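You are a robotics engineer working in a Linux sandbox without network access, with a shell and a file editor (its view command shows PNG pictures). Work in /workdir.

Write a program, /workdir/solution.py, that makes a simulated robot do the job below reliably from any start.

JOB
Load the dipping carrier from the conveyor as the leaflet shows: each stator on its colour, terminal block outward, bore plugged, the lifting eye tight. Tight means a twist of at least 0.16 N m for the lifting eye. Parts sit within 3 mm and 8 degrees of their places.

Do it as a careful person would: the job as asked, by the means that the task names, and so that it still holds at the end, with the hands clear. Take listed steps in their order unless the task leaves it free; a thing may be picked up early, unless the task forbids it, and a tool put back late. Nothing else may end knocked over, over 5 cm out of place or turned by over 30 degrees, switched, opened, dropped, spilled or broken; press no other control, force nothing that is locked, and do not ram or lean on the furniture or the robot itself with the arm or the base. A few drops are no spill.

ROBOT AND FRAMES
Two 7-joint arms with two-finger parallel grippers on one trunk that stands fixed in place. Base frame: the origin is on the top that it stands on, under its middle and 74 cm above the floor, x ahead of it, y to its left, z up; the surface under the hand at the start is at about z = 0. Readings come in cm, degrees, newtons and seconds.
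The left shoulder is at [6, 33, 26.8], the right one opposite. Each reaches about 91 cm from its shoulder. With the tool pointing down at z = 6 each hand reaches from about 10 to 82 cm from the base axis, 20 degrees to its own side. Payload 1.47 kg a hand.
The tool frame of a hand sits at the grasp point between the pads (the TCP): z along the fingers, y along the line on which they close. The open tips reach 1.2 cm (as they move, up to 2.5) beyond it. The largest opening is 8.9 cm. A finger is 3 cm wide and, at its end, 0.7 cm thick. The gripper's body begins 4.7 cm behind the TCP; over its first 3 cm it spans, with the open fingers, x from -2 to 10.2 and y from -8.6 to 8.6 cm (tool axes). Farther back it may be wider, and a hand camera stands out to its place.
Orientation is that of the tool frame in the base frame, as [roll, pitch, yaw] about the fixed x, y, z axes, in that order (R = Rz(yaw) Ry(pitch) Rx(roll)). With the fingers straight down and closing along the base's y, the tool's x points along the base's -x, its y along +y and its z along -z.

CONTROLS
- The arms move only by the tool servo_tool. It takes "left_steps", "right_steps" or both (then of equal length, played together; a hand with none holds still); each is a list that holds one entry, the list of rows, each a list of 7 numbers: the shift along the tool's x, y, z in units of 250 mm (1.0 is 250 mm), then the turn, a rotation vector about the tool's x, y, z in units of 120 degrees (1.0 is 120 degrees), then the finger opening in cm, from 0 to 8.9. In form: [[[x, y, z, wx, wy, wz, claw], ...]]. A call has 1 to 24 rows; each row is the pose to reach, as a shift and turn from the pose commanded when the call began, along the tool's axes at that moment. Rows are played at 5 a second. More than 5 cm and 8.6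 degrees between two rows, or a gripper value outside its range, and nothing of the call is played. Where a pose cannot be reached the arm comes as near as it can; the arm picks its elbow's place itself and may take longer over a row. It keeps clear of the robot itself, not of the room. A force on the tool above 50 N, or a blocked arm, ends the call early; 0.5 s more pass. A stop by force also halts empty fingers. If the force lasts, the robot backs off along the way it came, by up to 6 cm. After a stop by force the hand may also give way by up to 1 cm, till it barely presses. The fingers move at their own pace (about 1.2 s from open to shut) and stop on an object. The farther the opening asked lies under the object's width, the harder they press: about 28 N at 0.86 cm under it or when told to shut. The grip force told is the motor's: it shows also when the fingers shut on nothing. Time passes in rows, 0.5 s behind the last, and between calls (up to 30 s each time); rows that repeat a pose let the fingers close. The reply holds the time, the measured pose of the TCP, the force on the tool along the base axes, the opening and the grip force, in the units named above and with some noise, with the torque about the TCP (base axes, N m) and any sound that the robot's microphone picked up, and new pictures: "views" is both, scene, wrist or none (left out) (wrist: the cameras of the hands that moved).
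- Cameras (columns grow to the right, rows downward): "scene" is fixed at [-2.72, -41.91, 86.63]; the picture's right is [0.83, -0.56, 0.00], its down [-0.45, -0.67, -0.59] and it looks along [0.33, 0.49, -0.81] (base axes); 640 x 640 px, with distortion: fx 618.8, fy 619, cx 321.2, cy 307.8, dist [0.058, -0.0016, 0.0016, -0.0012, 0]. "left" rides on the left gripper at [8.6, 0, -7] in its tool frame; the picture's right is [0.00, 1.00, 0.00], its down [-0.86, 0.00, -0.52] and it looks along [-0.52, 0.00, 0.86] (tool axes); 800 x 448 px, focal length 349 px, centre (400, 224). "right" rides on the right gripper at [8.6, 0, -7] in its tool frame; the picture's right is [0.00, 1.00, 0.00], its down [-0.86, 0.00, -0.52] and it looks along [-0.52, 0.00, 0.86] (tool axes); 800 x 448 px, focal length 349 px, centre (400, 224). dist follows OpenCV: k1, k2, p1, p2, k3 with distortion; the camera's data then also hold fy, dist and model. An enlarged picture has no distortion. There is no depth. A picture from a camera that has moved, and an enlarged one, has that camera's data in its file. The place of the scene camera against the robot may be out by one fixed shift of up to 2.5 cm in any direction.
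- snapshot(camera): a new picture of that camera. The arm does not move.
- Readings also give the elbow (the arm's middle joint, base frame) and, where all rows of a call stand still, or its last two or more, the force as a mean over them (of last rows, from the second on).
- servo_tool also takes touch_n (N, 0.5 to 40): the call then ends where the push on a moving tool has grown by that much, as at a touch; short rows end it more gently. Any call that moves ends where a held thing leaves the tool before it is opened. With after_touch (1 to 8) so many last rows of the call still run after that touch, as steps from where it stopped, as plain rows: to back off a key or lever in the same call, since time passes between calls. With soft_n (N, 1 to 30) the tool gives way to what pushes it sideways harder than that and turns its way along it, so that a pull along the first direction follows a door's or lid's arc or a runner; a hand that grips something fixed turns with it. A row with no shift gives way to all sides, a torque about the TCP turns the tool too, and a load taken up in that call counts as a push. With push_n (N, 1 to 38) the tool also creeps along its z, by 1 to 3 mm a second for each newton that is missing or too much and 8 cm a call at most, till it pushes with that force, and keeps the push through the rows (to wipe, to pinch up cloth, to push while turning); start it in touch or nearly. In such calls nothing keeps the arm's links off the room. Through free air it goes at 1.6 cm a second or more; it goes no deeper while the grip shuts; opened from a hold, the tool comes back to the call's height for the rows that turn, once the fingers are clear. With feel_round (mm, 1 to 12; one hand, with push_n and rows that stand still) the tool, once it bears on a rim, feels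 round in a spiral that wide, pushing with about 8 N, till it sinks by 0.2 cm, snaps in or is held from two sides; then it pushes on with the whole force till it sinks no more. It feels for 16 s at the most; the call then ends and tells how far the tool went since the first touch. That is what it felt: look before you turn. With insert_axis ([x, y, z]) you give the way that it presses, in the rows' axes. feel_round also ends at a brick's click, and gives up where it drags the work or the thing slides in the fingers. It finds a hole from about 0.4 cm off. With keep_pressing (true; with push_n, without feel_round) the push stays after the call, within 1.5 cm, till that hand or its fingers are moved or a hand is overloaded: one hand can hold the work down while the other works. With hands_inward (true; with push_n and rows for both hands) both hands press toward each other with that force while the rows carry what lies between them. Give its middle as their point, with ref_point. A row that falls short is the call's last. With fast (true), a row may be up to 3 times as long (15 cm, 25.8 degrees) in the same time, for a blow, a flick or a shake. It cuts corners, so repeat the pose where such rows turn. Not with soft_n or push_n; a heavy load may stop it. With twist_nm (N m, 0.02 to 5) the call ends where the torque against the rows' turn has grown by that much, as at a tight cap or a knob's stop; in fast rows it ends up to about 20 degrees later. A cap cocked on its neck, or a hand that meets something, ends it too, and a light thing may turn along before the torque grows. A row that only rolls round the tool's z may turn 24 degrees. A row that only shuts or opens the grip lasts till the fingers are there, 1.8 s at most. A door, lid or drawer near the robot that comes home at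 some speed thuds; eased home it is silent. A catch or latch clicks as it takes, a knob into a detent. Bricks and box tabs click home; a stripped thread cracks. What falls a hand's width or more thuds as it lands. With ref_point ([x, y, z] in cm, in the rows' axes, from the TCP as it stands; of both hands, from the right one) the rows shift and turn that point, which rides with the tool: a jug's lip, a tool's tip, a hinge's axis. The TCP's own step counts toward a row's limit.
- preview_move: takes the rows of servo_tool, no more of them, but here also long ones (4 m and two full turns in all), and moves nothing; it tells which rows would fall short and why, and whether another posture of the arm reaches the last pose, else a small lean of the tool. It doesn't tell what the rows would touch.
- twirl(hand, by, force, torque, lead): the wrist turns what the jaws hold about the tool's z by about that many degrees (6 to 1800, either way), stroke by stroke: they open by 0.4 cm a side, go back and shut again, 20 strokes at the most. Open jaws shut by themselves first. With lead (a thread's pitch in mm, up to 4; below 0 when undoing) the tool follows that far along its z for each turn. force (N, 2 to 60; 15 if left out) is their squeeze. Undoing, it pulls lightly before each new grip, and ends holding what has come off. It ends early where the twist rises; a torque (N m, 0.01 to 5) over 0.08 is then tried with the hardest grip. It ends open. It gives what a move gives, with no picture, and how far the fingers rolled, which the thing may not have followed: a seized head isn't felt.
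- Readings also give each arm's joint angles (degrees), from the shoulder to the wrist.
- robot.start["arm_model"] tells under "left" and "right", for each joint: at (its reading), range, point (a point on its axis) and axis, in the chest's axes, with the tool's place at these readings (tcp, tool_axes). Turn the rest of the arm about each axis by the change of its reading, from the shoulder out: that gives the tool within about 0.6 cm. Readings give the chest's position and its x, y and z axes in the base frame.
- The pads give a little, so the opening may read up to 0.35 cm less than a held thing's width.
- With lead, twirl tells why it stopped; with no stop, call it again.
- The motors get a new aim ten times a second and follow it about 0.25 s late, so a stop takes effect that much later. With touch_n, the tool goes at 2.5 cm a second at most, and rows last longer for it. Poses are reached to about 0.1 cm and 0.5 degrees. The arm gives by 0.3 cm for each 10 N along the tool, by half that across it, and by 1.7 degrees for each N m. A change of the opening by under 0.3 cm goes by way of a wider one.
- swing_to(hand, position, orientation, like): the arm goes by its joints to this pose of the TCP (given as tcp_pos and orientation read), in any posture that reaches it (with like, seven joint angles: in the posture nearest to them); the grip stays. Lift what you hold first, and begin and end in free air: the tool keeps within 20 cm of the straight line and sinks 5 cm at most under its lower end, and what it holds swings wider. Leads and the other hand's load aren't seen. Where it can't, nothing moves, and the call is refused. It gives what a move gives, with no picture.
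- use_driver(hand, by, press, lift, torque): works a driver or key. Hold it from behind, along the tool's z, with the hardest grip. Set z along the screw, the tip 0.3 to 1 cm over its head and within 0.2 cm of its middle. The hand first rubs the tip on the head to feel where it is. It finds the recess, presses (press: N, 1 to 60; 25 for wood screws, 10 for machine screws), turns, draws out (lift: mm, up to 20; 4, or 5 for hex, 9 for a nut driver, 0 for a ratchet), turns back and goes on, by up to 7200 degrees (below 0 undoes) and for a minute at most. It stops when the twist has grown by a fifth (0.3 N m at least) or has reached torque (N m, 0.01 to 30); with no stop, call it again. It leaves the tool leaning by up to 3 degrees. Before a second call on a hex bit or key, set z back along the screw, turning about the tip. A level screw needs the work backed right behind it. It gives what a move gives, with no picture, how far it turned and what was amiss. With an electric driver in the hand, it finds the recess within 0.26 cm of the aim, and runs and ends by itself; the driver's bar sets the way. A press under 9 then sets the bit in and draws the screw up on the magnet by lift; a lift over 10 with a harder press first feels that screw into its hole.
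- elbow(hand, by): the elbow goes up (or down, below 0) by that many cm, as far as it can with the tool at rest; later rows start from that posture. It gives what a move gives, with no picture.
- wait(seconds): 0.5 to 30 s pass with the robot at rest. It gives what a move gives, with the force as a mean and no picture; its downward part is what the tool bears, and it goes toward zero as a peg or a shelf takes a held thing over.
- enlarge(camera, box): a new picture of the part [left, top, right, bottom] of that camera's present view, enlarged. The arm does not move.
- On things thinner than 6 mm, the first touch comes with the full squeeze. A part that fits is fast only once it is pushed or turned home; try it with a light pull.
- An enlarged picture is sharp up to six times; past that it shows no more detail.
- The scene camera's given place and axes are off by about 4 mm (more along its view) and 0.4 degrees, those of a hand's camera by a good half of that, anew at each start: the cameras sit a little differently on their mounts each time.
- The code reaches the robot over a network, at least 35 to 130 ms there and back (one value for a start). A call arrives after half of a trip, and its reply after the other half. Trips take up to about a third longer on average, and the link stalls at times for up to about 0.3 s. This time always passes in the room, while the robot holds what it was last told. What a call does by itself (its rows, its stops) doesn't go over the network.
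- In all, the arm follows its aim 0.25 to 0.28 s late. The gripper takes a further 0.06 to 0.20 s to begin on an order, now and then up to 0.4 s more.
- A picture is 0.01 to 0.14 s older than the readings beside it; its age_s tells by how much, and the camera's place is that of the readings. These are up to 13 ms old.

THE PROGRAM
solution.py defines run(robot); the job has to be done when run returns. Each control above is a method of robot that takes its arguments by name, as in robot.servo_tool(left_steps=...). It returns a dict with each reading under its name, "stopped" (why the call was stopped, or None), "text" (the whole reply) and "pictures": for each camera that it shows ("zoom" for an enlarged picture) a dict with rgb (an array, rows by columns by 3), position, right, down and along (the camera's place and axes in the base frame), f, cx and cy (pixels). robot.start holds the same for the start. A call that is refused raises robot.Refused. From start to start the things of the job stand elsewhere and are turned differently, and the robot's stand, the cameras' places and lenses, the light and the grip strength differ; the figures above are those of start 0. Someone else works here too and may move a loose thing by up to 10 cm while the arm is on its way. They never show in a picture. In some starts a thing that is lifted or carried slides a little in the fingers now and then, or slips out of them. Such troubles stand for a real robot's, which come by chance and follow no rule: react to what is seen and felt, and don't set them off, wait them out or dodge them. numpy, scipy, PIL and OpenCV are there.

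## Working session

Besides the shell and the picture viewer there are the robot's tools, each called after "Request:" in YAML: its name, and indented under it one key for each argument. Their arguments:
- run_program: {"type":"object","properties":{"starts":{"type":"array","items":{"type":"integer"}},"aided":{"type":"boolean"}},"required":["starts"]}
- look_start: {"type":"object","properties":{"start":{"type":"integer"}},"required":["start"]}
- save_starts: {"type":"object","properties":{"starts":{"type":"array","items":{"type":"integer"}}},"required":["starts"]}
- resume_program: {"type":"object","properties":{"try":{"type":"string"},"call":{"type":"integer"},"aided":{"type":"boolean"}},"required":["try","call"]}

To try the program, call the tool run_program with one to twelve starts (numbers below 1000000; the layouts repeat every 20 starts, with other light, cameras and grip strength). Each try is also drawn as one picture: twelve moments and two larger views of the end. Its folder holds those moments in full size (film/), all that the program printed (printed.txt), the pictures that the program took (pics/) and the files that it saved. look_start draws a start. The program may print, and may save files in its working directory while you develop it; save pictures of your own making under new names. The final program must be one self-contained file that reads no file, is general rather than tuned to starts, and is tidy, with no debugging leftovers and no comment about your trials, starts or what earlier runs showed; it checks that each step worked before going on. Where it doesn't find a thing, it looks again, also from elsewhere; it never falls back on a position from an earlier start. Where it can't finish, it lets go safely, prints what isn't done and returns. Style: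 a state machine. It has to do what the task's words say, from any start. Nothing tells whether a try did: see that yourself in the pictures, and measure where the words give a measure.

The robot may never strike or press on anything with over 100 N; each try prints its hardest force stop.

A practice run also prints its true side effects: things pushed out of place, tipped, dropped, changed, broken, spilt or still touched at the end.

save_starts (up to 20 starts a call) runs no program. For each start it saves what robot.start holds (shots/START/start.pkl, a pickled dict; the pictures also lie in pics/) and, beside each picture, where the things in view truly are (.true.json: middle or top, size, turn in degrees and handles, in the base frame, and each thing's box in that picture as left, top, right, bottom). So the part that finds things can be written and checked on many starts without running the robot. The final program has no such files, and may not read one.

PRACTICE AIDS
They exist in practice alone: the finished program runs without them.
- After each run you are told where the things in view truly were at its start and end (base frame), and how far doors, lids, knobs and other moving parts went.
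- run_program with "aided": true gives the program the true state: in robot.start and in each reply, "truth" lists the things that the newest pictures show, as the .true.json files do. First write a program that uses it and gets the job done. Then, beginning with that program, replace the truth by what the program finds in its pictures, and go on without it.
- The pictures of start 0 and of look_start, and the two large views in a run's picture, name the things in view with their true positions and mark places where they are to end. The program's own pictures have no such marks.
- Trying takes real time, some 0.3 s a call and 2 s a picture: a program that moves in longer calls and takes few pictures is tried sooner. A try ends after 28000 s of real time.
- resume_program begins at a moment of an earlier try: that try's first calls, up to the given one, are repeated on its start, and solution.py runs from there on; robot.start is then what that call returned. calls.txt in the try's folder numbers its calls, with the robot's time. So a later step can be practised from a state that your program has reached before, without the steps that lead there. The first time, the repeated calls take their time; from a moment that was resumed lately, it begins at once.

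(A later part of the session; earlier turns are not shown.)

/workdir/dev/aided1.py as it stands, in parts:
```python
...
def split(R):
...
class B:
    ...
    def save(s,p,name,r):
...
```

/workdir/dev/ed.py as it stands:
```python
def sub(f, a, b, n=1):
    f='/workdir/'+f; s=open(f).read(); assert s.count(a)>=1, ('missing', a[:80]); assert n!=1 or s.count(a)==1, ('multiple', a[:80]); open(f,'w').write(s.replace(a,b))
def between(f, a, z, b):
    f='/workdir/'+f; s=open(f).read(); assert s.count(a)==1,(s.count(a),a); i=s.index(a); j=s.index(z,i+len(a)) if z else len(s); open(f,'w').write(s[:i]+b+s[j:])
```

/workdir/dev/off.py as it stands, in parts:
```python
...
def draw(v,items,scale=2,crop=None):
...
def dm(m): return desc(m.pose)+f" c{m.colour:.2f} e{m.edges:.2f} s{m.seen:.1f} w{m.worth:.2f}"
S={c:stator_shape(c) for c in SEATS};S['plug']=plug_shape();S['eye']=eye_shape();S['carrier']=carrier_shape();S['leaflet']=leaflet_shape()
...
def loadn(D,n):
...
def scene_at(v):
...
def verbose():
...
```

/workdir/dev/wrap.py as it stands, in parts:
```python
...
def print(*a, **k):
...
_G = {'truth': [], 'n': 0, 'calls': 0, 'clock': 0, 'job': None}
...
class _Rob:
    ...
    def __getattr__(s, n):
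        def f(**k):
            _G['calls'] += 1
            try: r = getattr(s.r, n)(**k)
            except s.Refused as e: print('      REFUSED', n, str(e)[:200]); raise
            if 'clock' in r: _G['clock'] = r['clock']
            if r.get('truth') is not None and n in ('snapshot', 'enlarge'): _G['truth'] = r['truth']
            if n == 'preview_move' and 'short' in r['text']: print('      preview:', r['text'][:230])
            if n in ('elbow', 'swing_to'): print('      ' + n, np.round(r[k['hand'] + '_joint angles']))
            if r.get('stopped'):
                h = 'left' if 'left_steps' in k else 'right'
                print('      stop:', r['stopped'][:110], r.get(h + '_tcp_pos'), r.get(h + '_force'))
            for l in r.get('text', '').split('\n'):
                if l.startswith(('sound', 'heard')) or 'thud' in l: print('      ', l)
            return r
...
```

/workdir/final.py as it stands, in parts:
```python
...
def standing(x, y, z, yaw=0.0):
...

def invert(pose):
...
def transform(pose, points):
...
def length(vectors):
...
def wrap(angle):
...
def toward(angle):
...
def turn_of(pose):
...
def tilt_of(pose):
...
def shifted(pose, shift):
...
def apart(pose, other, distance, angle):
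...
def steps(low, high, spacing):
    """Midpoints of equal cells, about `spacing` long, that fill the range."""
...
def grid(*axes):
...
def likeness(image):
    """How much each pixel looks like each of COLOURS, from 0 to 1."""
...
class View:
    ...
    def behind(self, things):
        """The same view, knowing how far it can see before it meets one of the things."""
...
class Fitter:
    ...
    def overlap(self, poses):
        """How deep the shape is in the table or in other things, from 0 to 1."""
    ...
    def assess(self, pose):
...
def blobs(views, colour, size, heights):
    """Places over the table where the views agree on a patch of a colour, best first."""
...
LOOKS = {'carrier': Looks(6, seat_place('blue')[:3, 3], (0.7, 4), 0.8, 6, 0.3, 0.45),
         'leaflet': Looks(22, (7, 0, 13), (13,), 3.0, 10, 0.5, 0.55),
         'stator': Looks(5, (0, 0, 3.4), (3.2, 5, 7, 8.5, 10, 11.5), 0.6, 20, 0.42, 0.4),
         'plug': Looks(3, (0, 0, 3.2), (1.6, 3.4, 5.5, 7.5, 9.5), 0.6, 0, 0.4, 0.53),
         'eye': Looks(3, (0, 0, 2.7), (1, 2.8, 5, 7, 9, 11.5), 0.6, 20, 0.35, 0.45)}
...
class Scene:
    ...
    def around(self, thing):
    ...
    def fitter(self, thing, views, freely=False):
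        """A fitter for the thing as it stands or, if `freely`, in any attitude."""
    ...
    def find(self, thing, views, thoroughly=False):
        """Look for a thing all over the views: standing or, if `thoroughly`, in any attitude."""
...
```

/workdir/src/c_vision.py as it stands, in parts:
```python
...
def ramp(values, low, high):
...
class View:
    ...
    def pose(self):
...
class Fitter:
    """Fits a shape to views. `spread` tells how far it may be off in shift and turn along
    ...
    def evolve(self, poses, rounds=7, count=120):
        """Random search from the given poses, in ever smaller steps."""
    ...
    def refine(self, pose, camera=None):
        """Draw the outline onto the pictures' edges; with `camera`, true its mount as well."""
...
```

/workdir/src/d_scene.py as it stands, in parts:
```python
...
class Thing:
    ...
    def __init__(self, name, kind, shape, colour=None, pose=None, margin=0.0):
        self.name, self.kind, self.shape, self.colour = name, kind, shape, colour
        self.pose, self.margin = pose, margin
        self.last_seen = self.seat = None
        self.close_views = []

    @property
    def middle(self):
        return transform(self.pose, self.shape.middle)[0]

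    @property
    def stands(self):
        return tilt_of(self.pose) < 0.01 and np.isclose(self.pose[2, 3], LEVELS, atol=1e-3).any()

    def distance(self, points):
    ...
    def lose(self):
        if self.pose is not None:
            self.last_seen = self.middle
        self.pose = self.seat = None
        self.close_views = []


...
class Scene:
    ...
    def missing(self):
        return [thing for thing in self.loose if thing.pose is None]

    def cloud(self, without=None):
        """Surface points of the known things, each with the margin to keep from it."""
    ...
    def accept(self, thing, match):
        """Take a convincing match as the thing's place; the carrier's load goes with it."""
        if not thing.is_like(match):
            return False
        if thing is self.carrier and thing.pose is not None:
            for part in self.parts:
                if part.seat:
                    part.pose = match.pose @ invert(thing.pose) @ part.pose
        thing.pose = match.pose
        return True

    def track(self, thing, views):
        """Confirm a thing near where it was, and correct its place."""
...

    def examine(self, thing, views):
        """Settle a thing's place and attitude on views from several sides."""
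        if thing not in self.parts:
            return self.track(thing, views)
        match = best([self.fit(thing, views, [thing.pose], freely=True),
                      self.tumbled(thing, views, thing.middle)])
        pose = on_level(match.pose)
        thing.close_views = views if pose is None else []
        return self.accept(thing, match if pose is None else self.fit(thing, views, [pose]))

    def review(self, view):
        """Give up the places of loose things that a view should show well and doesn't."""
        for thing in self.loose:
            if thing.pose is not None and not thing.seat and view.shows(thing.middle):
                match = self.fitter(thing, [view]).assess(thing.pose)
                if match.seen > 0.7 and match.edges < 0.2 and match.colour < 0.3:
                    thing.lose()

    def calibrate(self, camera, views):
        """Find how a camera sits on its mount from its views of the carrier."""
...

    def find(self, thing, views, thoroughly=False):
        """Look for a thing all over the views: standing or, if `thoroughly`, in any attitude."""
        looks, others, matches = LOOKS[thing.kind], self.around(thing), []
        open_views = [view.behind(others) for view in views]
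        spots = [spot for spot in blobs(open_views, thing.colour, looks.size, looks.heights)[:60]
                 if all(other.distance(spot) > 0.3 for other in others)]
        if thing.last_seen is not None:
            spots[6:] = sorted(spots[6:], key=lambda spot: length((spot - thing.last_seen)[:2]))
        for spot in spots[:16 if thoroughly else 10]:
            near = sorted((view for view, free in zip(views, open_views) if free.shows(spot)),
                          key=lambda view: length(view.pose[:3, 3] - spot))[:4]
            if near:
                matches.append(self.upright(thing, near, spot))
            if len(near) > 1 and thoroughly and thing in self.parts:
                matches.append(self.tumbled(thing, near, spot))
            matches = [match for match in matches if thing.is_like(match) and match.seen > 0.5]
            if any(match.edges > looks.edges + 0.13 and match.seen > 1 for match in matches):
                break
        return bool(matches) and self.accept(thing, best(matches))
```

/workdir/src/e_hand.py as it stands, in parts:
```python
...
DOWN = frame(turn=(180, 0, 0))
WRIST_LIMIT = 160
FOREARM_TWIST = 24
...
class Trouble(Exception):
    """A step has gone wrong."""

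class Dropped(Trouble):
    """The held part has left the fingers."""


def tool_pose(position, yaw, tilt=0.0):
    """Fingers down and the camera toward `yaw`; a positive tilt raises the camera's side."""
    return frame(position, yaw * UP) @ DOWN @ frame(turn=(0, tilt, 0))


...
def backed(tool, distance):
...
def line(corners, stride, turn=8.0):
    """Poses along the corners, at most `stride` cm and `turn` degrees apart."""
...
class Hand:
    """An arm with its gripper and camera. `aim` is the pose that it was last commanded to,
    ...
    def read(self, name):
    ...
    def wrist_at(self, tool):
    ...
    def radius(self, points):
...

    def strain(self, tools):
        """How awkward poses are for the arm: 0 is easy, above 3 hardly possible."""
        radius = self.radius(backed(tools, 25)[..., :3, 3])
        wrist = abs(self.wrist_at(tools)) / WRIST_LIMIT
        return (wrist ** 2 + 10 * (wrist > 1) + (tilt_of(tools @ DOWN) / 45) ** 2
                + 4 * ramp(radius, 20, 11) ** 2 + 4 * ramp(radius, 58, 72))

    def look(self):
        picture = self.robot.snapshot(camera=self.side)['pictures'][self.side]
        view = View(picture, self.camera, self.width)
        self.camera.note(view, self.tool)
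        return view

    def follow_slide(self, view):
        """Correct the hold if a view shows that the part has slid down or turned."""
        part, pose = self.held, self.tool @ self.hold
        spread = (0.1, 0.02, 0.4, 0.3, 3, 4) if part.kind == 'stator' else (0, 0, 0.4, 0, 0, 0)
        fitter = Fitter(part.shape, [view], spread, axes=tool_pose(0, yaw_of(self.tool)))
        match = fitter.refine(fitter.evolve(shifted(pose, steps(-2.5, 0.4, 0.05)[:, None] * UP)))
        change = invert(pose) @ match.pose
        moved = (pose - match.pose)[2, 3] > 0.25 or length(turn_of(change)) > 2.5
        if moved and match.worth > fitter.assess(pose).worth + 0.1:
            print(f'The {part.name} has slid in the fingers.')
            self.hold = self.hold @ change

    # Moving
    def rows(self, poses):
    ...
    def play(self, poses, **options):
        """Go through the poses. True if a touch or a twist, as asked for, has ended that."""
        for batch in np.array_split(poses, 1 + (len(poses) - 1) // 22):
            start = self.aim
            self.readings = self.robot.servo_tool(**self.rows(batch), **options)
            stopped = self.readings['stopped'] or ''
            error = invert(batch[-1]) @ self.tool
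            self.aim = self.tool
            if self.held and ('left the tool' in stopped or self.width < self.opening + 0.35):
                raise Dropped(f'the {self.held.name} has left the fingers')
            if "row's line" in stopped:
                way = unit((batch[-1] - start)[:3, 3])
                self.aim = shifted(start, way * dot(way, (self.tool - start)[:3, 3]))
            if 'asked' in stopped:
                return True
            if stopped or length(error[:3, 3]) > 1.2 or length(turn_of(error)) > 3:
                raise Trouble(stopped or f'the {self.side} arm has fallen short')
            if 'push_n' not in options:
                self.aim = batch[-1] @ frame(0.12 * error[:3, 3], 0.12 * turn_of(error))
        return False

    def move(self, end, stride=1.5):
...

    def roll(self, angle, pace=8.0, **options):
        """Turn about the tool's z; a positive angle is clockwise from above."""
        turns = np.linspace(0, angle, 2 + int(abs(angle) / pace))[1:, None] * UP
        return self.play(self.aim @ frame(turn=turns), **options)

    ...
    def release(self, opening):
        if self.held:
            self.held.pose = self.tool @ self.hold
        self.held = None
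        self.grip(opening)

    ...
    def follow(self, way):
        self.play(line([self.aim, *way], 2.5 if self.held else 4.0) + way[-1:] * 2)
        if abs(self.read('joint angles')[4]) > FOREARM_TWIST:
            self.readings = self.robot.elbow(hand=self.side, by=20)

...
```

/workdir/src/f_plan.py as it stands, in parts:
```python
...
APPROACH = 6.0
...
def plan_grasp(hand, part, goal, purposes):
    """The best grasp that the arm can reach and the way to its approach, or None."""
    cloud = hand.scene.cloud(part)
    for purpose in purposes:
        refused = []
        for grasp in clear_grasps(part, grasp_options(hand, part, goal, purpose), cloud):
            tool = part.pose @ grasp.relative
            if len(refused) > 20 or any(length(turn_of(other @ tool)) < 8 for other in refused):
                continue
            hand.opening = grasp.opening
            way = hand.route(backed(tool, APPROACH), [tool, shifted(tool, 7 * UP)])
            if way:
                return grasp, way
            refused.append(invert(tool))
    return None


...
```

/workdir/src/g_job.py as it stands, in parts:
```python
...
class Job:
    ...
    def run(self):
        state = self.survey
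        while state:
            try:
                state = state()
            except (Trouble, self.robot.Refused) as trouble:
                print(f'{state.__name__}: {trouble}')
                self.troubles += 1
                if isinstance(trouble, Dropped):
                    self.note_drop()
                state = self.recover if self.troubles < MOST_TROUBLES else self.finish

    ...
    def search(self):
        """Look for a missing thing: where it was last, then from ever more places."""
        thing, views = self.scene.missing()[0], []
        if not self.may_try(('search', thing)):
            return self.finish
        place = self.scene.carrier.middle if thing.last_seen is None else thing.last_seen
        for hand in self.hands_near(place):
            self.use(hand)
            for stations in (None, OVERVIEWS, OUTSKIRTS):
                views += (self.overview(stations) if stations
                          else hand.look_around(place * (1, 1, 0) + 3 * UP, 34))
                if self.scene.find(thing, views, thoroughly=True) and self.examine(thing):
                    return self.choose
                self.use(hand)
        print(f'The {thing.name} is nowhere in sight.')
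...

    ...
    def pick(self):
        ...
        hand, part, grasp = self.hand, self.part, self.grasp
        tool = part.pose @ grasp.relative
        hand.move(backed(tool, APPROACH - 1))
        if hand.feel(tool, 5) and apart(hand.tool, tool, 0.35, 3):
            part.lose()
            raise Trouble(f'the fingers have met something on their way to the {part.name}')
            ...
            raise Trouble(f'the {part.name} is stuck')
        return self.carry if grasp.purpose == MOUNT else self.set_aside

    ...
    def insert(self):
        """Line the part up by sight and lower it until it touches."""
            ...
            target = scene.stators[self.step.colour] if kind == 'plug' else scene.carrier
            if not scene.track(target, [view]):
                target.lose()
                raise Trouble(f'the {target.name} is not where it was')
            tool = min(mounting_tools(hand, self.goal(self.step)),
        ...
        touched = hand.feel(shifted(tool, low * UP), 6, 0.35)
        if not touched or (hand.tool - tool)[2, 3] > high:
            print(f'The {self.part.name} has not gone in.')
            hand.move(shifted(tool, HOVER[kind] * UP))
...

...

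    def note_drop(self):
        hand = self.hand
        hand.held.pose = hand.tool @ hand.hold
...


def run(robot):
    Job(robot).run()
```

```bash
cd /workdir/dev; python3 - <<'EOF'
from off import *
ims=[]
v=loadn('014_start5',15); ims.append(draw(v,[(S['carrier'],standing(28,-5,0))],1))
v=loadn('014_start19',43); ims.append(draw(v,[(S['yellow'],standing(28.3,-4.82,.7,-135))],1))
v=loadn('014_start1',14); ims.append(draw(v,[(S['blue'],standing(27.2,6.2,.7,-19))],1))
v=loadn('014_start1',16); ims.append(draw(v,[(S['blue'],standing(27.2,6.2,.7,-19))],1))
Image.fromarray(np.vstack([np.hstack(ims[:2]),np.hstack(ims[2:])])).save('../pics/o.png')
print([x for x in v.truth if 'blue' in x['name']])
EOF
```

```text
[{'name': 'blue-banded stator', 'centre': [27.2, 6.2, 3.8], 'size': [5.4, 5.4, 6.1], 'yaw': -19.0, 'tilt': 0, 'foot_top_z': [0.7, 6.8]}]
```

View /workdir/pics/o.png

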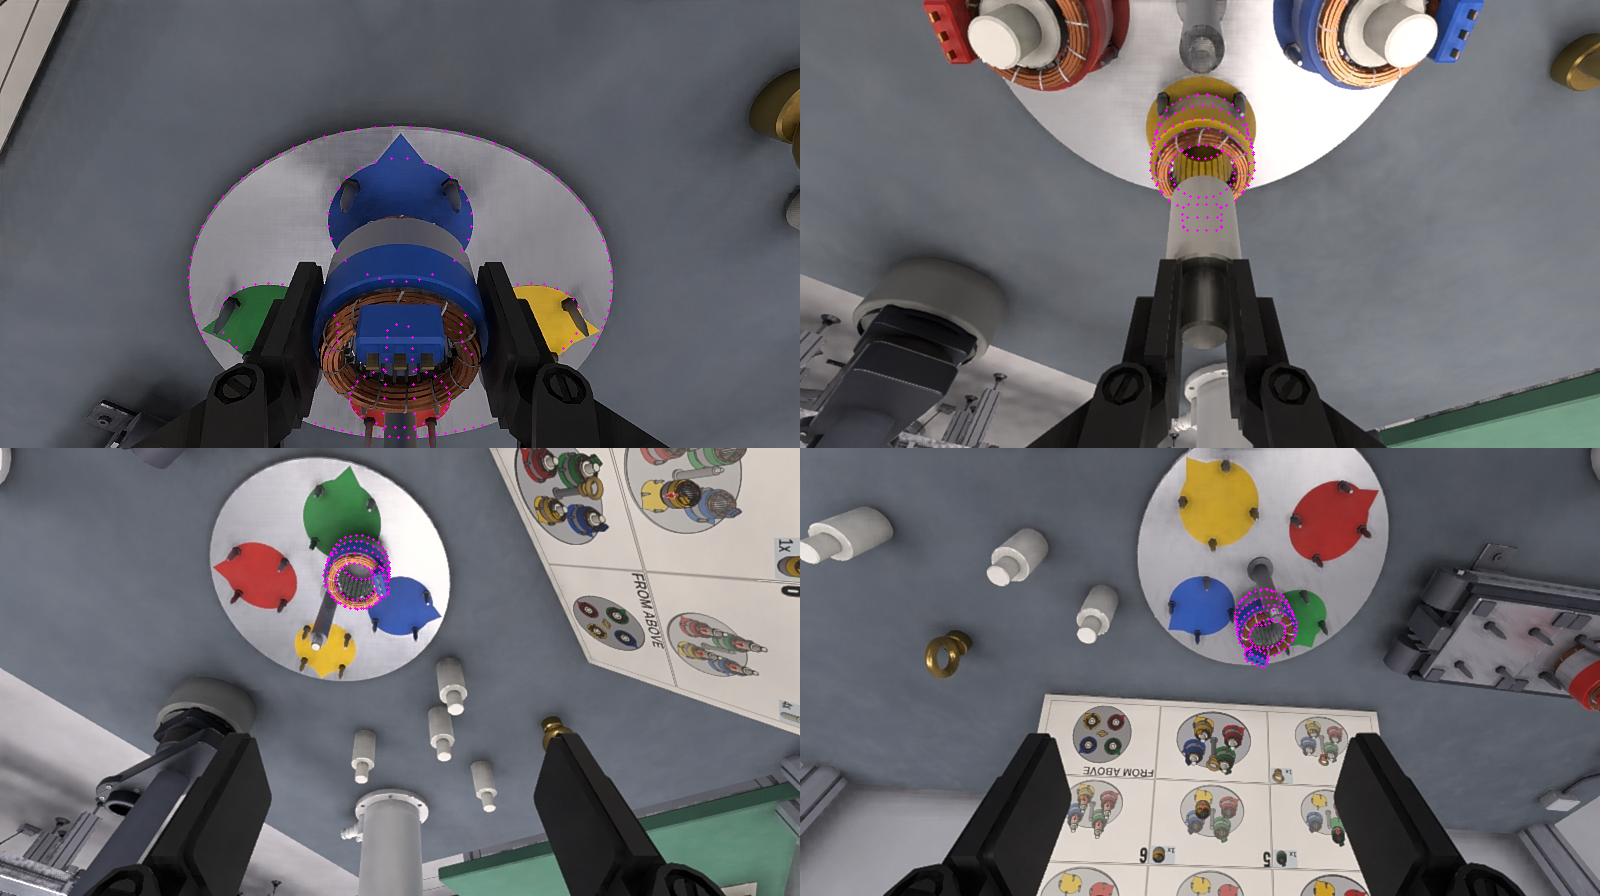

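```bash
cd /workdir/dev; python3 - <<'EOF'
from off import *
verbose()
V=[loadn('014_start1',n) for n in (14,15,16)]; sc=scene_at(V[0]); t=sc.stators['blue']; P=standing(27.2,6.2,.7,-19)
print(dm(sc.fit(t,V,[P])), sc.fitter(t,V).overlap(P[None]))
for v in V: print(dm(sc.fitter(t,[v]).assess(P)))
of=Scene.fit
def fit(s,*a,**k): m=of(s,*a,**k); print('  fit',dm(m)); return m
Scene.fit=fit
others=sc.around(t); L=LOOKS['stator']
B=blobs([v.behind(others) for v in V],'blue',L.size,L.heights); print(B[:5])
sc.find(t,V,True)
v=V[0]; Image.fromarray(np.hstack([cv2.resize(x[70:190,290:430],None,fx=3,fy=3) for x in (v.rgb,(v.likeness[...,[4,1,0]]*255).astype(np.uint8))])).save('../pics/o.png')
EOF
grep -h " ok .* stator" ../runs/01[24]_*/log.txt | sed -E 's/.*ok ([a-z]+) stator.* c([0-9.]+) e([0-9.]+).*/\1 \2 \3/' | python3 -c "
import sys,numpy as np
D={}
for l in sys.stdin: a=l.split(); D.setdefault(a[0],[]).append([float(a[1]),float(a[2])])
for k,x in D.items(): print(k,len(x),np.percentile(x,[0,5,50],axis=0).T.round(2).tolist())"
```

```text
(27.21,6.20,0.70) yaw -20.4 tilt 0.0 c0.64 e0.60 s2.6 w0.96 [0.]
(27.20,6.20,0.70) yaw -19.0 tilt 0.0 c0.63 e0.61 s1.0 w0.97
(27.20,6.20,0.70) yaw -19.0 tilt 0.0 c0.68 e0.62 s0.9 w1.01
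(27.20,6.20,0.70) yaw -19.0 tilt 0.0 c0.57 e0.53 s0.7 w0.83
[[ 27.9   0.5   3.2]
 [ 43.5   1.1   7. ]
 [ 46.5 -10.9   5. ]
 [  4.5  -3.1   7. ]]
  fit (28.72,2.38,6.30) yaw 62.1 tilt 0.0 c0.18 e0.15 s3.0 w0.26
  fit (28.58,-1.96,0.07) yaw 60.4 tilt 32.8 c0.30 e0.15 s2.8 w0.32
  fit (44.67,2.25,-0.00) yaw 24.1 tilt 0.0 c0.01 e0.29 s1.8 w0.26
  fit (40.43,1.90,4.18) yaw 52.8 tilt 75.6 c0.04 e0.28 s2.7 w0.28
  fit (47.82,-9.61,0.00) yaw -155.3 tilt 0.0 c0.03 e0.19 s0.6 w0.16
  fit (41.49,-9.11,4.37) yaw 83.4 tilt 84.0 c0.02 e0.35 s1.8 w0.33
  fit (8.88,-3.94,6.30) yaw -111.9 tilt 0.0 c0.00 e0.23 s0.9 w0.21
blue 70 [[0.42, 0.46, 0.61], [0.47, 0.5, 0.64]]
red 61 [[0.5, 0.51, 0.66], [0.47, 0.49, 0.62]]
green 61 [[0.45, 0.48, 0.64], [0.44, 0.46, 0.61]]
yellow 63 [[0.5, 0.5, 0.72], [0.44, 0.48, 0.65]]
```

View /workdir/pics/o.png

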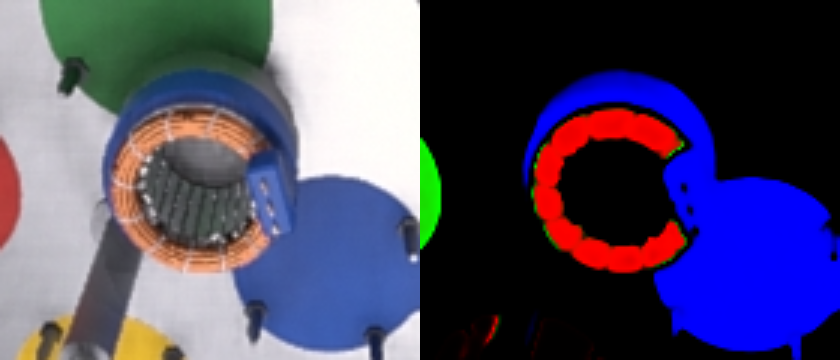

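```bash
cd /workdir && grep -m1 -A14 "fallen short" runs/014_start9/log.txt | cut -c1-200; grep -h "LOSE" runs/01[24]_*/log.txt | cut -c1-140; grep -h -B3 "grasp .* lean [1-9]" runs/01[24]_*/log.txt | grep -E "view|grasp" | cut -c1-120 | uniq | awk '!s[$0]++' | grep -v "yaw -45 lean 10"| head -40
```

```text
pick: the right arm has fallen short
[238 t417 cpu37] RECOVER lifting eye None
[241 t420 cpu37] APPROACH lifting eye None
      elbow [ 74. -59.  25. 181.  36.  54. 112.]
    view 52 right [  3.81 -11.61  10.21] yaw -45 lean 10 J [ 74 -59  25 181  36  54 112]
    ok lifting eye (3.11,-10.66,0.00) yaw -44.7 tilt 0.0 c0.79 e0.81 s1.0 | err [-0.    0.05 -0.07] yaw 135.0 tilt 0
[245 t425 cpu39] PICK lifting eye None
    grasp right purpose 1 cost 0.92 width 0.9 open 2.8 pitch -10 lean 10 wrist -142
pick: the right arm has fallen short
[247 t427 cpu39] RECOVER lifting eye None
[250 t430 cpu39] APPROACH lifting eye None
      elbow [ 78. -56.  19. 181.  30.  51. 115.]
    view 53 right [  3.86 -11.48  10.17] yaw -45 lean 10 J [ 78 -56  19 181  30  51 115]
    ok lifting eye (3.12,-10.65,0.00) yaw -45.0 tilt 0.0 c0.83 e0.82 s1.0 | err [ 0.01  0.06 -0.07] yaw 135.0 tilt 0
[254 t435 cpu40] PICK lifting eye None
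    LOSE blue stator (37.74,-4.79,11.02) yaw -44.9 tilt 0.1 | err [  2.73 -26.29   4.7 ] yaw 90.0 tilt 0
    LOSE plug (31.45,-7.40,11.46) yaw -169.0 tilt 0.5 | err [ 5.18  9.22 11.44] yaw -149.0 tilt 1
    LOSE plug (17.95,-30.83,0.00) yaw -71.6 tilt 0.0 | err [ -0.85 -15.82  -0.02] yaw 104.0 tilt 0
    LOSE blue stator (27.78,0.19,11.18) yaw -45.1 tilt 0.3 | err [  2.77 -26.32   4.86] yaw 90.0 tilt 0
    LOSE carrier (27.94,-4.98,0.00) yaw -0.2 tilt 0.0 | err [-0.06  0.02 -0.05] yaw -90.0 tilt 0
    view 33 right [ 21.2  -24.24  13.63] yaw 26 lean 10 J [ 21 -51   9 170   8  71  -3]
    grasp right purpose 0 cost 0.10 width 1.6 open 3.5 pitch -10 lean 10 wrist -5
    view 43 right [  5.48 -18.97  13.53] yaw 98 lean 20 J [ 57 -57  38 167  23  85 -30]
    grasp right purpose 0 cost 0.57 width 1.6 open 3.5 pitch -20 lean 20 wrist 7
    view 48 right [ 24.59 -32.14  13.87] yaw 2 lean 10 J [  5 -47  -2 168  -2  69   2]
    grasp right purpose 0 cost 0.10 width 1.6 open 3.5 pitch -10 lean 10 wrist -1
    view 53 right [ 12.91 -19.44  10.45] yaw 70 lean 10 J [ 50 -57  18 177  14  69 -18]
    grasp right purpose 1 cost 0.22 width 0.9 open 2.8 pitch -10 lean 10 wrist 8
    view 43 right [ 21.24 -38.96  13.69] yaw -25 lean 10 J [-31 -55   9 172   8  73  -4]
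    grasp right purpose 0 cost 0.10 width 1.6 open 3.5 pitch -10 lean 10 wrist -4
    view 49 right [  3.69 -18.6   13.78] yaw 105 lean 10 J [ 89 -62  12 174   9  78 -14]
    grasp right purpose 0 cost 0.56 width 1.6 open 3.5 pitch -10 lean 10 wrist 6
    view 21 left [38.28 -8.48 10.56] yaw -85 lean 31 J [ 48  42  15  78 -22  91 -18]
    grasp left purpose 1 cost 4.13 width 5.4 open 7.3 pitch 60 lean 30 wrist -34
    view 54 right [ 20.48 -29.84  13.78] yaw 20 lean 20 J [-15 -51  30 167  17  81 -25]
    grasp right purpose 0 cost 0.94 width 1.6 open 3.5 pitch -20 lean 20 wrist 10
    view 75 right [ 38.81 -14.66   8.44] yaw -8 lean 39 J [ 30  22 -12 115  21  81  15]
    grasp right purpose 1 cost 3.60 width 2.9 open 4.8 pitch 50 lean 39 wrist -43
    view 37 right [  8.39 -20.77  13.29] yaw 82 lean 20 J [ 60 -55  21 171  13  83 -16]
    grasp right purpose 0 cost 0.85 width 1.6 open 3.5 pitch -20 lean 20 wrist 3
    view 37 right [ 43.23 -16.83  13.83] yaw 92 lean 10 J [  4  -7  16 141  16  44 -84]
    grasp right purpose 0 cost 0.28 width 1.6 open 3.5 pitch 10 lean 10 wrist 67
    view 41 right [  3.16 -18.92  13.83] yaw 100 lean 10 J [ 86 -64  15 174  13  80 -11]
    grasp right purpose 0 cost 0.37 width 1.6 open 3.5 pitch -10 lean 10 wrist -2
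    view 45 right [ 17.89 -21.11  10.22] yaw 16 lean 10 J [ 55 -52 -19 176 -12  64  34]
    grasp right purpose 1 cost 0.14 width 0.9 open 2.8 pitch -10 lean 10 wrist -31
    view 37 left [11.91 -7.8  13.74] yaw -72 lean 10 J [ 60   4  21 127   0  60   9]
    grasp left purpose 0 cost 0.10 width 1.6 open 3.5 pitch -10 lean 10 wrist 10
    view 41 right [ 12.94 -19.67  13.81] yaw 58 lean 10 J [ 34 -66  28 172  23  82 -19]
    grasp right purpose 0 cost 0.24 width 1.6 open 3.5 pitch -10 lean 10 wrist -5
    view 45 right [ 20.08 -24.24  10.05] yaw 4 lean 10 J [ 16 -52  14 176  16  65  11]
    grasp right purpose 1 cost 0.92 width 0.9 open 2.8 pitch -10 lean 10 wrist -142
    grasp right purpose 1 cost 0.92 width 0.9 open 2.8 pitch -10 lean 10 wrist -143
    view 58 right [  3.84 -11.4   10.09] yaw -46 lean 10 J [ 81 -56  15 181  26  49 120]
    grasp right purpose 1 cost 0.93 width 0.9 open 2.8 pitch -10 lean 10 wrist -143
    view 59 right [  3.96 -11.46  10.36] yaw -46 lean 10 J [ 82 -56  12 181  23  50 121]
    view 60 right [  3.96 -11.56  10.34] yaw -46 lean 10 J [ 76 -58  21 181  32  53 115]
```

```bash
cd /workdir && python3 - <<'EOF'
import sys; sys.path.insert(0,'dev')
from ed import *
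G='src/g_job.py'; E='src/e_hand.py'; D='src/d_scene.py'; W='dev/wrap.py'; F='src/f_plan.py'; C='src/c_vision.py'
# (a) held part's pose
sub(E,"""            self.aim = self.tool
            if self.held and ('left the tool' in stopped or self.width < self.opening + 0.35):
                raise Dropped(f'the {self.held.name} has left the fingers')
""","""            self.aim = self.tool
            if self.held:
                self.check_hold('left the tool' in stopped)
""")
sub(E,"""    def follow_slide(self, view):""","""    def check_hold(self, gone):
        part = self.held
        part.pose = self.tool @ self.hold
        if gone or self.width < self.opening + 0.35:
            self.held = None
            part.lose()
            raise Trouble(f'the {part.name} has left the fingers')

    def follow_slide(self, view):""")
between(E,"class Dropped(Trouble):","def tool_pose","")
sub(E,"            self.hold = self.hold @ change\n","            self.hold, part.pose = self.hold @ change, match.pose\n")
sub(E,"""        if self.held:
            self.held.pose = self.tool @ self.hold
        self.held = None
""","""        self.held = None
""")
sub(G,"""                if isinstance(trouble, Dropped):
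                    self.note_drop()
""","")
between(G,"\n    def note_drop(self):","\n\ndef run(robot)","")
# (b) doubted things
sub(D,"""        self.last_seen = self.seat = None
        self.close_views = []

    @property
    def middle""","""        self.last_pose = self.seat = None
        self.doubted = False
        self.close_views, self.failed_grasps = [], []

    @property
    def middle""")
sub(D,"""        return transform(self.pose, self.shape.middle)[0]
""","""        return transform(self.pose, self.shape.middle)[0]

    @property
    def last_seen(self):
        return transform(self.last_pose, self.shape.middle)[0]
""")
sub(D,"""            self.last_seen = self.middle
        self.pose = self.seat = None
        self.close_views = []
""","""            self.last_pose = self.pose
        self.pose = self.seat = None
        self.doubted, self.close_views = False, []
""")
sub(D,"if thing.pose is None]\n\n    def cloud","if thing.pose is None or thing.doubted]\n\n    def cloud")
sub(D,"""        if thing is self.carrier and thing.pose is not None:
            for part in self.parts:
                if part.seat:
                    part.pose = match.pose @ invert(thing.pose) @ part.pose
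""","""        before = thing.last_pose if thing.pose is None else thing.pose
        for part in self.parts:
            if part.seat and thing is self.carrier:
                part.pose = match.pose @ invert(before) @ part.pose
""")
sub(G,"""        place = self.scene.carrier.middle if thing.last_seen is None else thing.last_seen
""","""        thing.lose()
        place = self.scene.carrier.middle if thing.last_pose is None else thing.last_seen
""")
sub(G,"""            if not scene.track(target, [view]):
                target.lose()
""","""            if not scene.centre(target, view):
                target.doubted = True
""")
# (c) centre
sub(D,"""    def examine(self, thing, views):""","""    def centre(self, thing, view):
        \"\"\"Track what a part is to go onto. The held part may hide a stator's terminal block,
        so a stator's yaw is kept.\"\"\"
        if thing is self.carrier:
            return self.track(thing, [view])
        fitter = Fitter(thing.shape, [view], (0.3, 0.3, 0, 0, 0, 0), self.around(thing))
        return self.accept(thing, fitter.refine(fitter.evolve(thing.pose[None])))

    def examine(self, thing, views):""")
# proposals
between(D,"    def find(self, thing, views, thoroughly=False):","            near = sorted(","""    def likely_spots(self, thing, views, thoroughly):
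        \"\"\"Where the thing's colours show best; if `thoroughly`, also where they show near its
        last place, and then all over the carrier's plate, which is as pale as a plug.\"\"\"
        looks, others = LOOKS[thing.kind], self.around(thing)

        def free(spots):
            return list(spots[np.min([other.distance(spots) for other in others], 0) > 0.3])

        strong, weak = [], []
        for colour in sorted(set(thing.shape.colours), reverse=thing.last_pose is not None):
            spots = free(blobs(views, colour, looks.size, looks.heights)[:60])
            strong, weak = strong + spots[:7], weak + spots[7:]
            if thing is self.carrier:
                return spots[:10]
        if not thoroughly or thing.last_pose is None:
            return strong + weak[:10 if thoroughly else 3]
        plate = grid(steps(-10, 10, 3.3), steps(-10, 10, 3.3), (2.2, 6.4))
        plate = free(transform(self.carrier.pose, plate)) if thing.kind == 'plug' else []
        for spots in (weak, plate):
            spots.sort(key=lambda spot: length((spot - thing.last_seen)[:2]))
        return strong + weak[:8] + plate

    def find(self, thing, views, thoroughly=False):
        \"\"\"Look for a thing all over the views: standing or, if `thoroughly`, in any attitude.\"\"\"
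        looks, matches = LOOKS[thing.kind], []
        open_views = [view.behind(self.around(thing)) for view in views]
        for spot in self.likely_spots(thing, open_views, thoroughly):
""")
EOF
sed -n '/def find/,$p' src/d_scene.py
```

```text
    def find(self, thing, views, thoroughly=False):
        """Look for a thing all over the views: standing or, if `thoroughly`, in any attitude."""
        looks, matches = LOOKS[thing.kind], []
        open_views = [view.behind(self.around(thing)) for view in views]
        for spot in self.likely_spots(thing, open_views, thoroughly):
            near = sorted((view for view, free in zip(views, open_views) if free.shows(spot)),
                          key=lambda view: length(view.pose[:3, 3] - spot))[:4]
            if near:
                matches.append(self.upright(thing, near, spot))
            if len(near) > 1 and thoroughly and thing in self.parts:
                matches.append(self.tumbled(thing, near, spot))
            matches = [match for match in matches if thing.is_like(match) and match.seen > 0.5]
            if any(match.edges > looks.edges + 0.13 and match.seen > 1 for match in matches):
                break
        return bool(matches) and self.accept(thing, best(matches))
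```

```bash
cd /workdir && python3 - <<'EOF'
import sys; sys.path.insert(0,'dev')
from ed import *
G='src/g_job.py'; E='src/e_hand.py'; D='src/d_scene.py'; W='dev/wrap.py'; F='src/f_plan.py'; C='src/c_vision.py'
between(D,"    def likely_spots(self","    def find(self","""    def likely_spots(self, thing, views, thoroughly):
        \"\"\"Where the thing's colours show best; if `thoroughly`, also where they show near its
        last place, and for a plug all over the carrier's plate, which is as pale.\"\"\"
        looks, others = LOOKS[thing.kind], self.around(thing)

        def free(spots):
            return list(spots[np.min([other.distance(spots) for other in others], 0) > 0.3])

        def nearest_first(spots):
            return sorted(spots, key=lambda spot: length((spot - thing.last_seen)[:2]))

        weak = []
        for colour in [thing.colour] + ['copper'] * (thing.kind == 'stator'):
            spots = free(blobs(views, colour, looks.size, looks.heights)[:60])
            yield from spots[:10]
            weak += spots[10:]
        if thoroughly and thing.last_pose is not None:
            yield from nearest_first(weak)[:6]
            if thing.kind == 'plug':
                plate = grid(steps(-10, 10, 3.3), steps(-10, 10, 3.3), [2.5])
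                yield from nearest_first(free(transform(self.carrier.pose, plate)))

""")
# (d)
sub(E,"        if abs(self.read('joint angles')[4]) > FOREARM_TWIST:\n","        if abs(self.read('joint angles')[4]) > FOREARM_TWIST and self.slack(self.aim) > 3:\n")
between(E,"    def strain(self, tools):","    def look(self):","""    def slack(self, tools):
        \"\"\"How far the wrist is from being cramped against the arm's column.\"\"\"
        return self.radius(backed(tools, 25)[..., :3, 3]) - 23

    def strain(self, tools):
        \"\"\"How awkward poses are for the arm: 0 is easy, above 3 hardly possible.\"\"\"
        slack, wrist = self.slack(tools), abs(self.wrist_at(tools)) / WRIST_LIMIT
        return (wrist ** 2 + 10 * (wrist > 1) + (tilt_of(tools @ DOWN) / 45) ** 2
                + 4 * ramp(slack, 0, -12) ** 2 + 4 * ramp(slack, 35, 49))

""")
sub(F,"""        refused = []
""","""        refused = list(part.failed_grasps)
""")
sub(F,"""            if len(refused) > 20 or any(length(turn_of(other @ tool)) < 8 for other in refused):
                continue
""","""            if len(refused) > 25 or not all(apart(other, tool, 4, 8) for other in refused):
                continue
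""")
sub(F,"refused.append(invert(tool))","refused.append(tool)")
sub(G,"""            part.lose()
            raise Trouble(f'no hand can get""","""            part.lose()
            part.failed_grasps.clear()
            raise Trouble(f'no hand can get""")
sub(G,"""        tool = part.pose @ grasp.relative
        hand.move(backed(tool, APPROACH - 1))
""","""        tool = part.pose @ grasp.relative
        part.failed_grasps.append(tool)
        hand.move(backed(tool, APPROACH - 1))
""")
sub(G,"""        return self.carry if grasp.purpose""","""        part.failed_grasps.clear()
        return self.carry if grasp.purpose""")
# feel round
sub(G,"""        if not touched or (hand.tool - tool)[2, 3] > high:
""","""        if touched and kind != 'eye' and (hand.tool - tool)[2, 3] > high:
            hand.feel_round()
        if not touched or (hand.tool - tool)[2, 3] > high:
""")
sub(E,"""    def roll(self, angle""","""    def feel_round(self):
        \"\"\"Feel round for the hole whose rim the held part bears on, and push it in.\"\"\"
        self.play([self.aim] * 3, push_n=8, feel_round=4, insert_axis=(-self.aim[2, :3]).tolist())

    def roll(self, angle""")
sub(E,"""            if 'asked' in stopped:
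""","""            if 'asked' in stopped or 'feel_round' in options:
""")
sub(W,"            if r.get('stopped'):","            if 'feel_round' in k: print('      FEEL', r['stopped'], [l for l in r['text'].split('\\n') if not l.startswith(('left_', 'right_', 'chest', 'clock'))], r[('left' if 'left_steps' in k else 'right') + '_tcp_pos'])\n            if r.get('stopped'):")
EOF
cat > dev/x_off.py <<'EOF'

_om = mounting_tools; _R = np.random.default_rng(5); _OFF = {}
def mounting_tools(hand, goal):
    k = id(hand.held); first = _G['job'].tries[hand.held] == 1
    if k not in _OFF: _OFF[k] = _R.uniform(.2, .45) * toward(_R.uniform(0, 360)); print('    OFFSET', _OFF[k])
    return _om(hand, shifted(goal, _OFF[k] * first))
EOF
cat > dev/x_drop.py <<'EOF'

_DONE = set()
def _setup(job):
    R = np.random.default_rng(int(abs(job.robot.start['left_force'][0] * 1e3 + job.robot.start['pictures']['left']['rgb'].sum())) % 2**31)
    todo = {job.scene.parts[i] for i in range(9) if R.random() < _PD[job.scene.parts[i].kind]}
    of = Hand.follow
    def follow(h, way):
        p = h.held
        if p in todo:
            todo.discard(p); poses = line([h.aim, *way], 2.5); n = R.integers(1, len(poses) + 1)
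            if n > 2: h.play(poses[:n - 2])
            rest = (poses[max(n - 2, 0):] + poses[-1:] * 5)[:6]; rows = h.rows(rest)
            for r in rows[f'{h.side}_steps'][0][:4]: r[6] = h.width + 1.0
            print('    TESTDROP', p.name, poses[n - 1][:3, 3])
            h.readings = h.robot.servo_tool(**rows); h.aim = h.tool; h.play([h.aim] * 4)
            way = way[-1:]
        of(h, way)
    Hand.follow = follow
_PD = dict(stator=0.4, plug=0.7, eye=1.0)
EOF
cat > dev/x_mix.py <<'EOF'

_sd = _setup; _mt = mounting_tools; mounting_tools = _om
def _setup(job):
    global mounting_tools
    import os
    if os.getcwd().rstrip('/').endswith(('start25', 'start39')) or _MIXOFF(job): mounting_tools = _mt
    else: _sd(job)
def _MIXOFF(job): return any('carrier' in t['name'] and t['centre'][0] > 30 for t in job.robot.start['truth'])
EOF
./build.sh dev/x_off.py dev/x_drop.py dev/x_mix.py dev/wrap.py; cd dev; python3 - <<'EOF'
from off import *
verbose()
V=[loadn('014_start1',n) for n in (14,15,16)]; sc=scene_at(V[0]); t=sc.stators['blue']; t.last_pose=standing(28,0,11)
sc.find(t,V,True)
EOF
python3 t4.py | head -8
```

```text
1624 lines
    ok blue stator (27.23,6.16,0.72) yaw -20.9 tilt 0.6 c0.67 e0.64 s1.9 w1.02 8.6 err [ 0.02 -0.01 -0.  ] yaw -19.0 tilt 0
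    ok plug (28.21,4.77,0.70) yaw 134.9 tilt 0.0 c0.86 e0.81 s0.5 w1.22 0.9 err [ 0.01 -0.04 -0.02] yaw 86.0 tilt 0
    ok plug (28.16,4.78,0.70) yaw 7.3 tilt 0.0 c0.83 e0.78 s1.7 w1.19 3.0 err [-0.05 -0.02 -0.02] yaw 86.0 tilt 0
    ok plug (28.15,4.77,0.70) yaw 43.9 tilt 0.0 c0.87 e0.78 s1.6 w1.21 14.7 err [-0.05 -0.04 -0.03] yaw 86.0 tilt 0
    ok plug (23.22,-0.24,0.70) yaw 134.5 tilt 0.0 c0.86 e0.81 s0.5 w1.22 14.9 err [-0.08  0.06 -0.02] yaw 152.0 tilt 0
    ok plug (23.22,-0.28,0.70) yaw 138.0 tilt 0.0 c0.86 e0.84 s1.7 w1.26 17.1 err [-0.07  0.01 -0.02] yaw 152.0 tilt 0
    ok plug (23.28,-0.31,0.70) yaw 101.4 tilt 0.0 c0.84 e0.88 s1.6 w1.28 20.6 err [-0.02 -0.02 -0.03] yaw 152.0 tilt 0
    ok carrier (28.00,-5.01,0.00) yaw 0.1 tilt 0.0 c0.93 e0.90 s3.9 w1.43 22.5 err [-0.01 -0.01 -0.05] yaw -90.0 tilt 0
    ok leaflet (43.95,-5.19,0.00) yaw -0.1 tilt 0.0 c0.90 e0.87 s1.3 w1.20 23.5 err [-0.05 -0.02 -0.08] yaw -90.0 tilt 0
```

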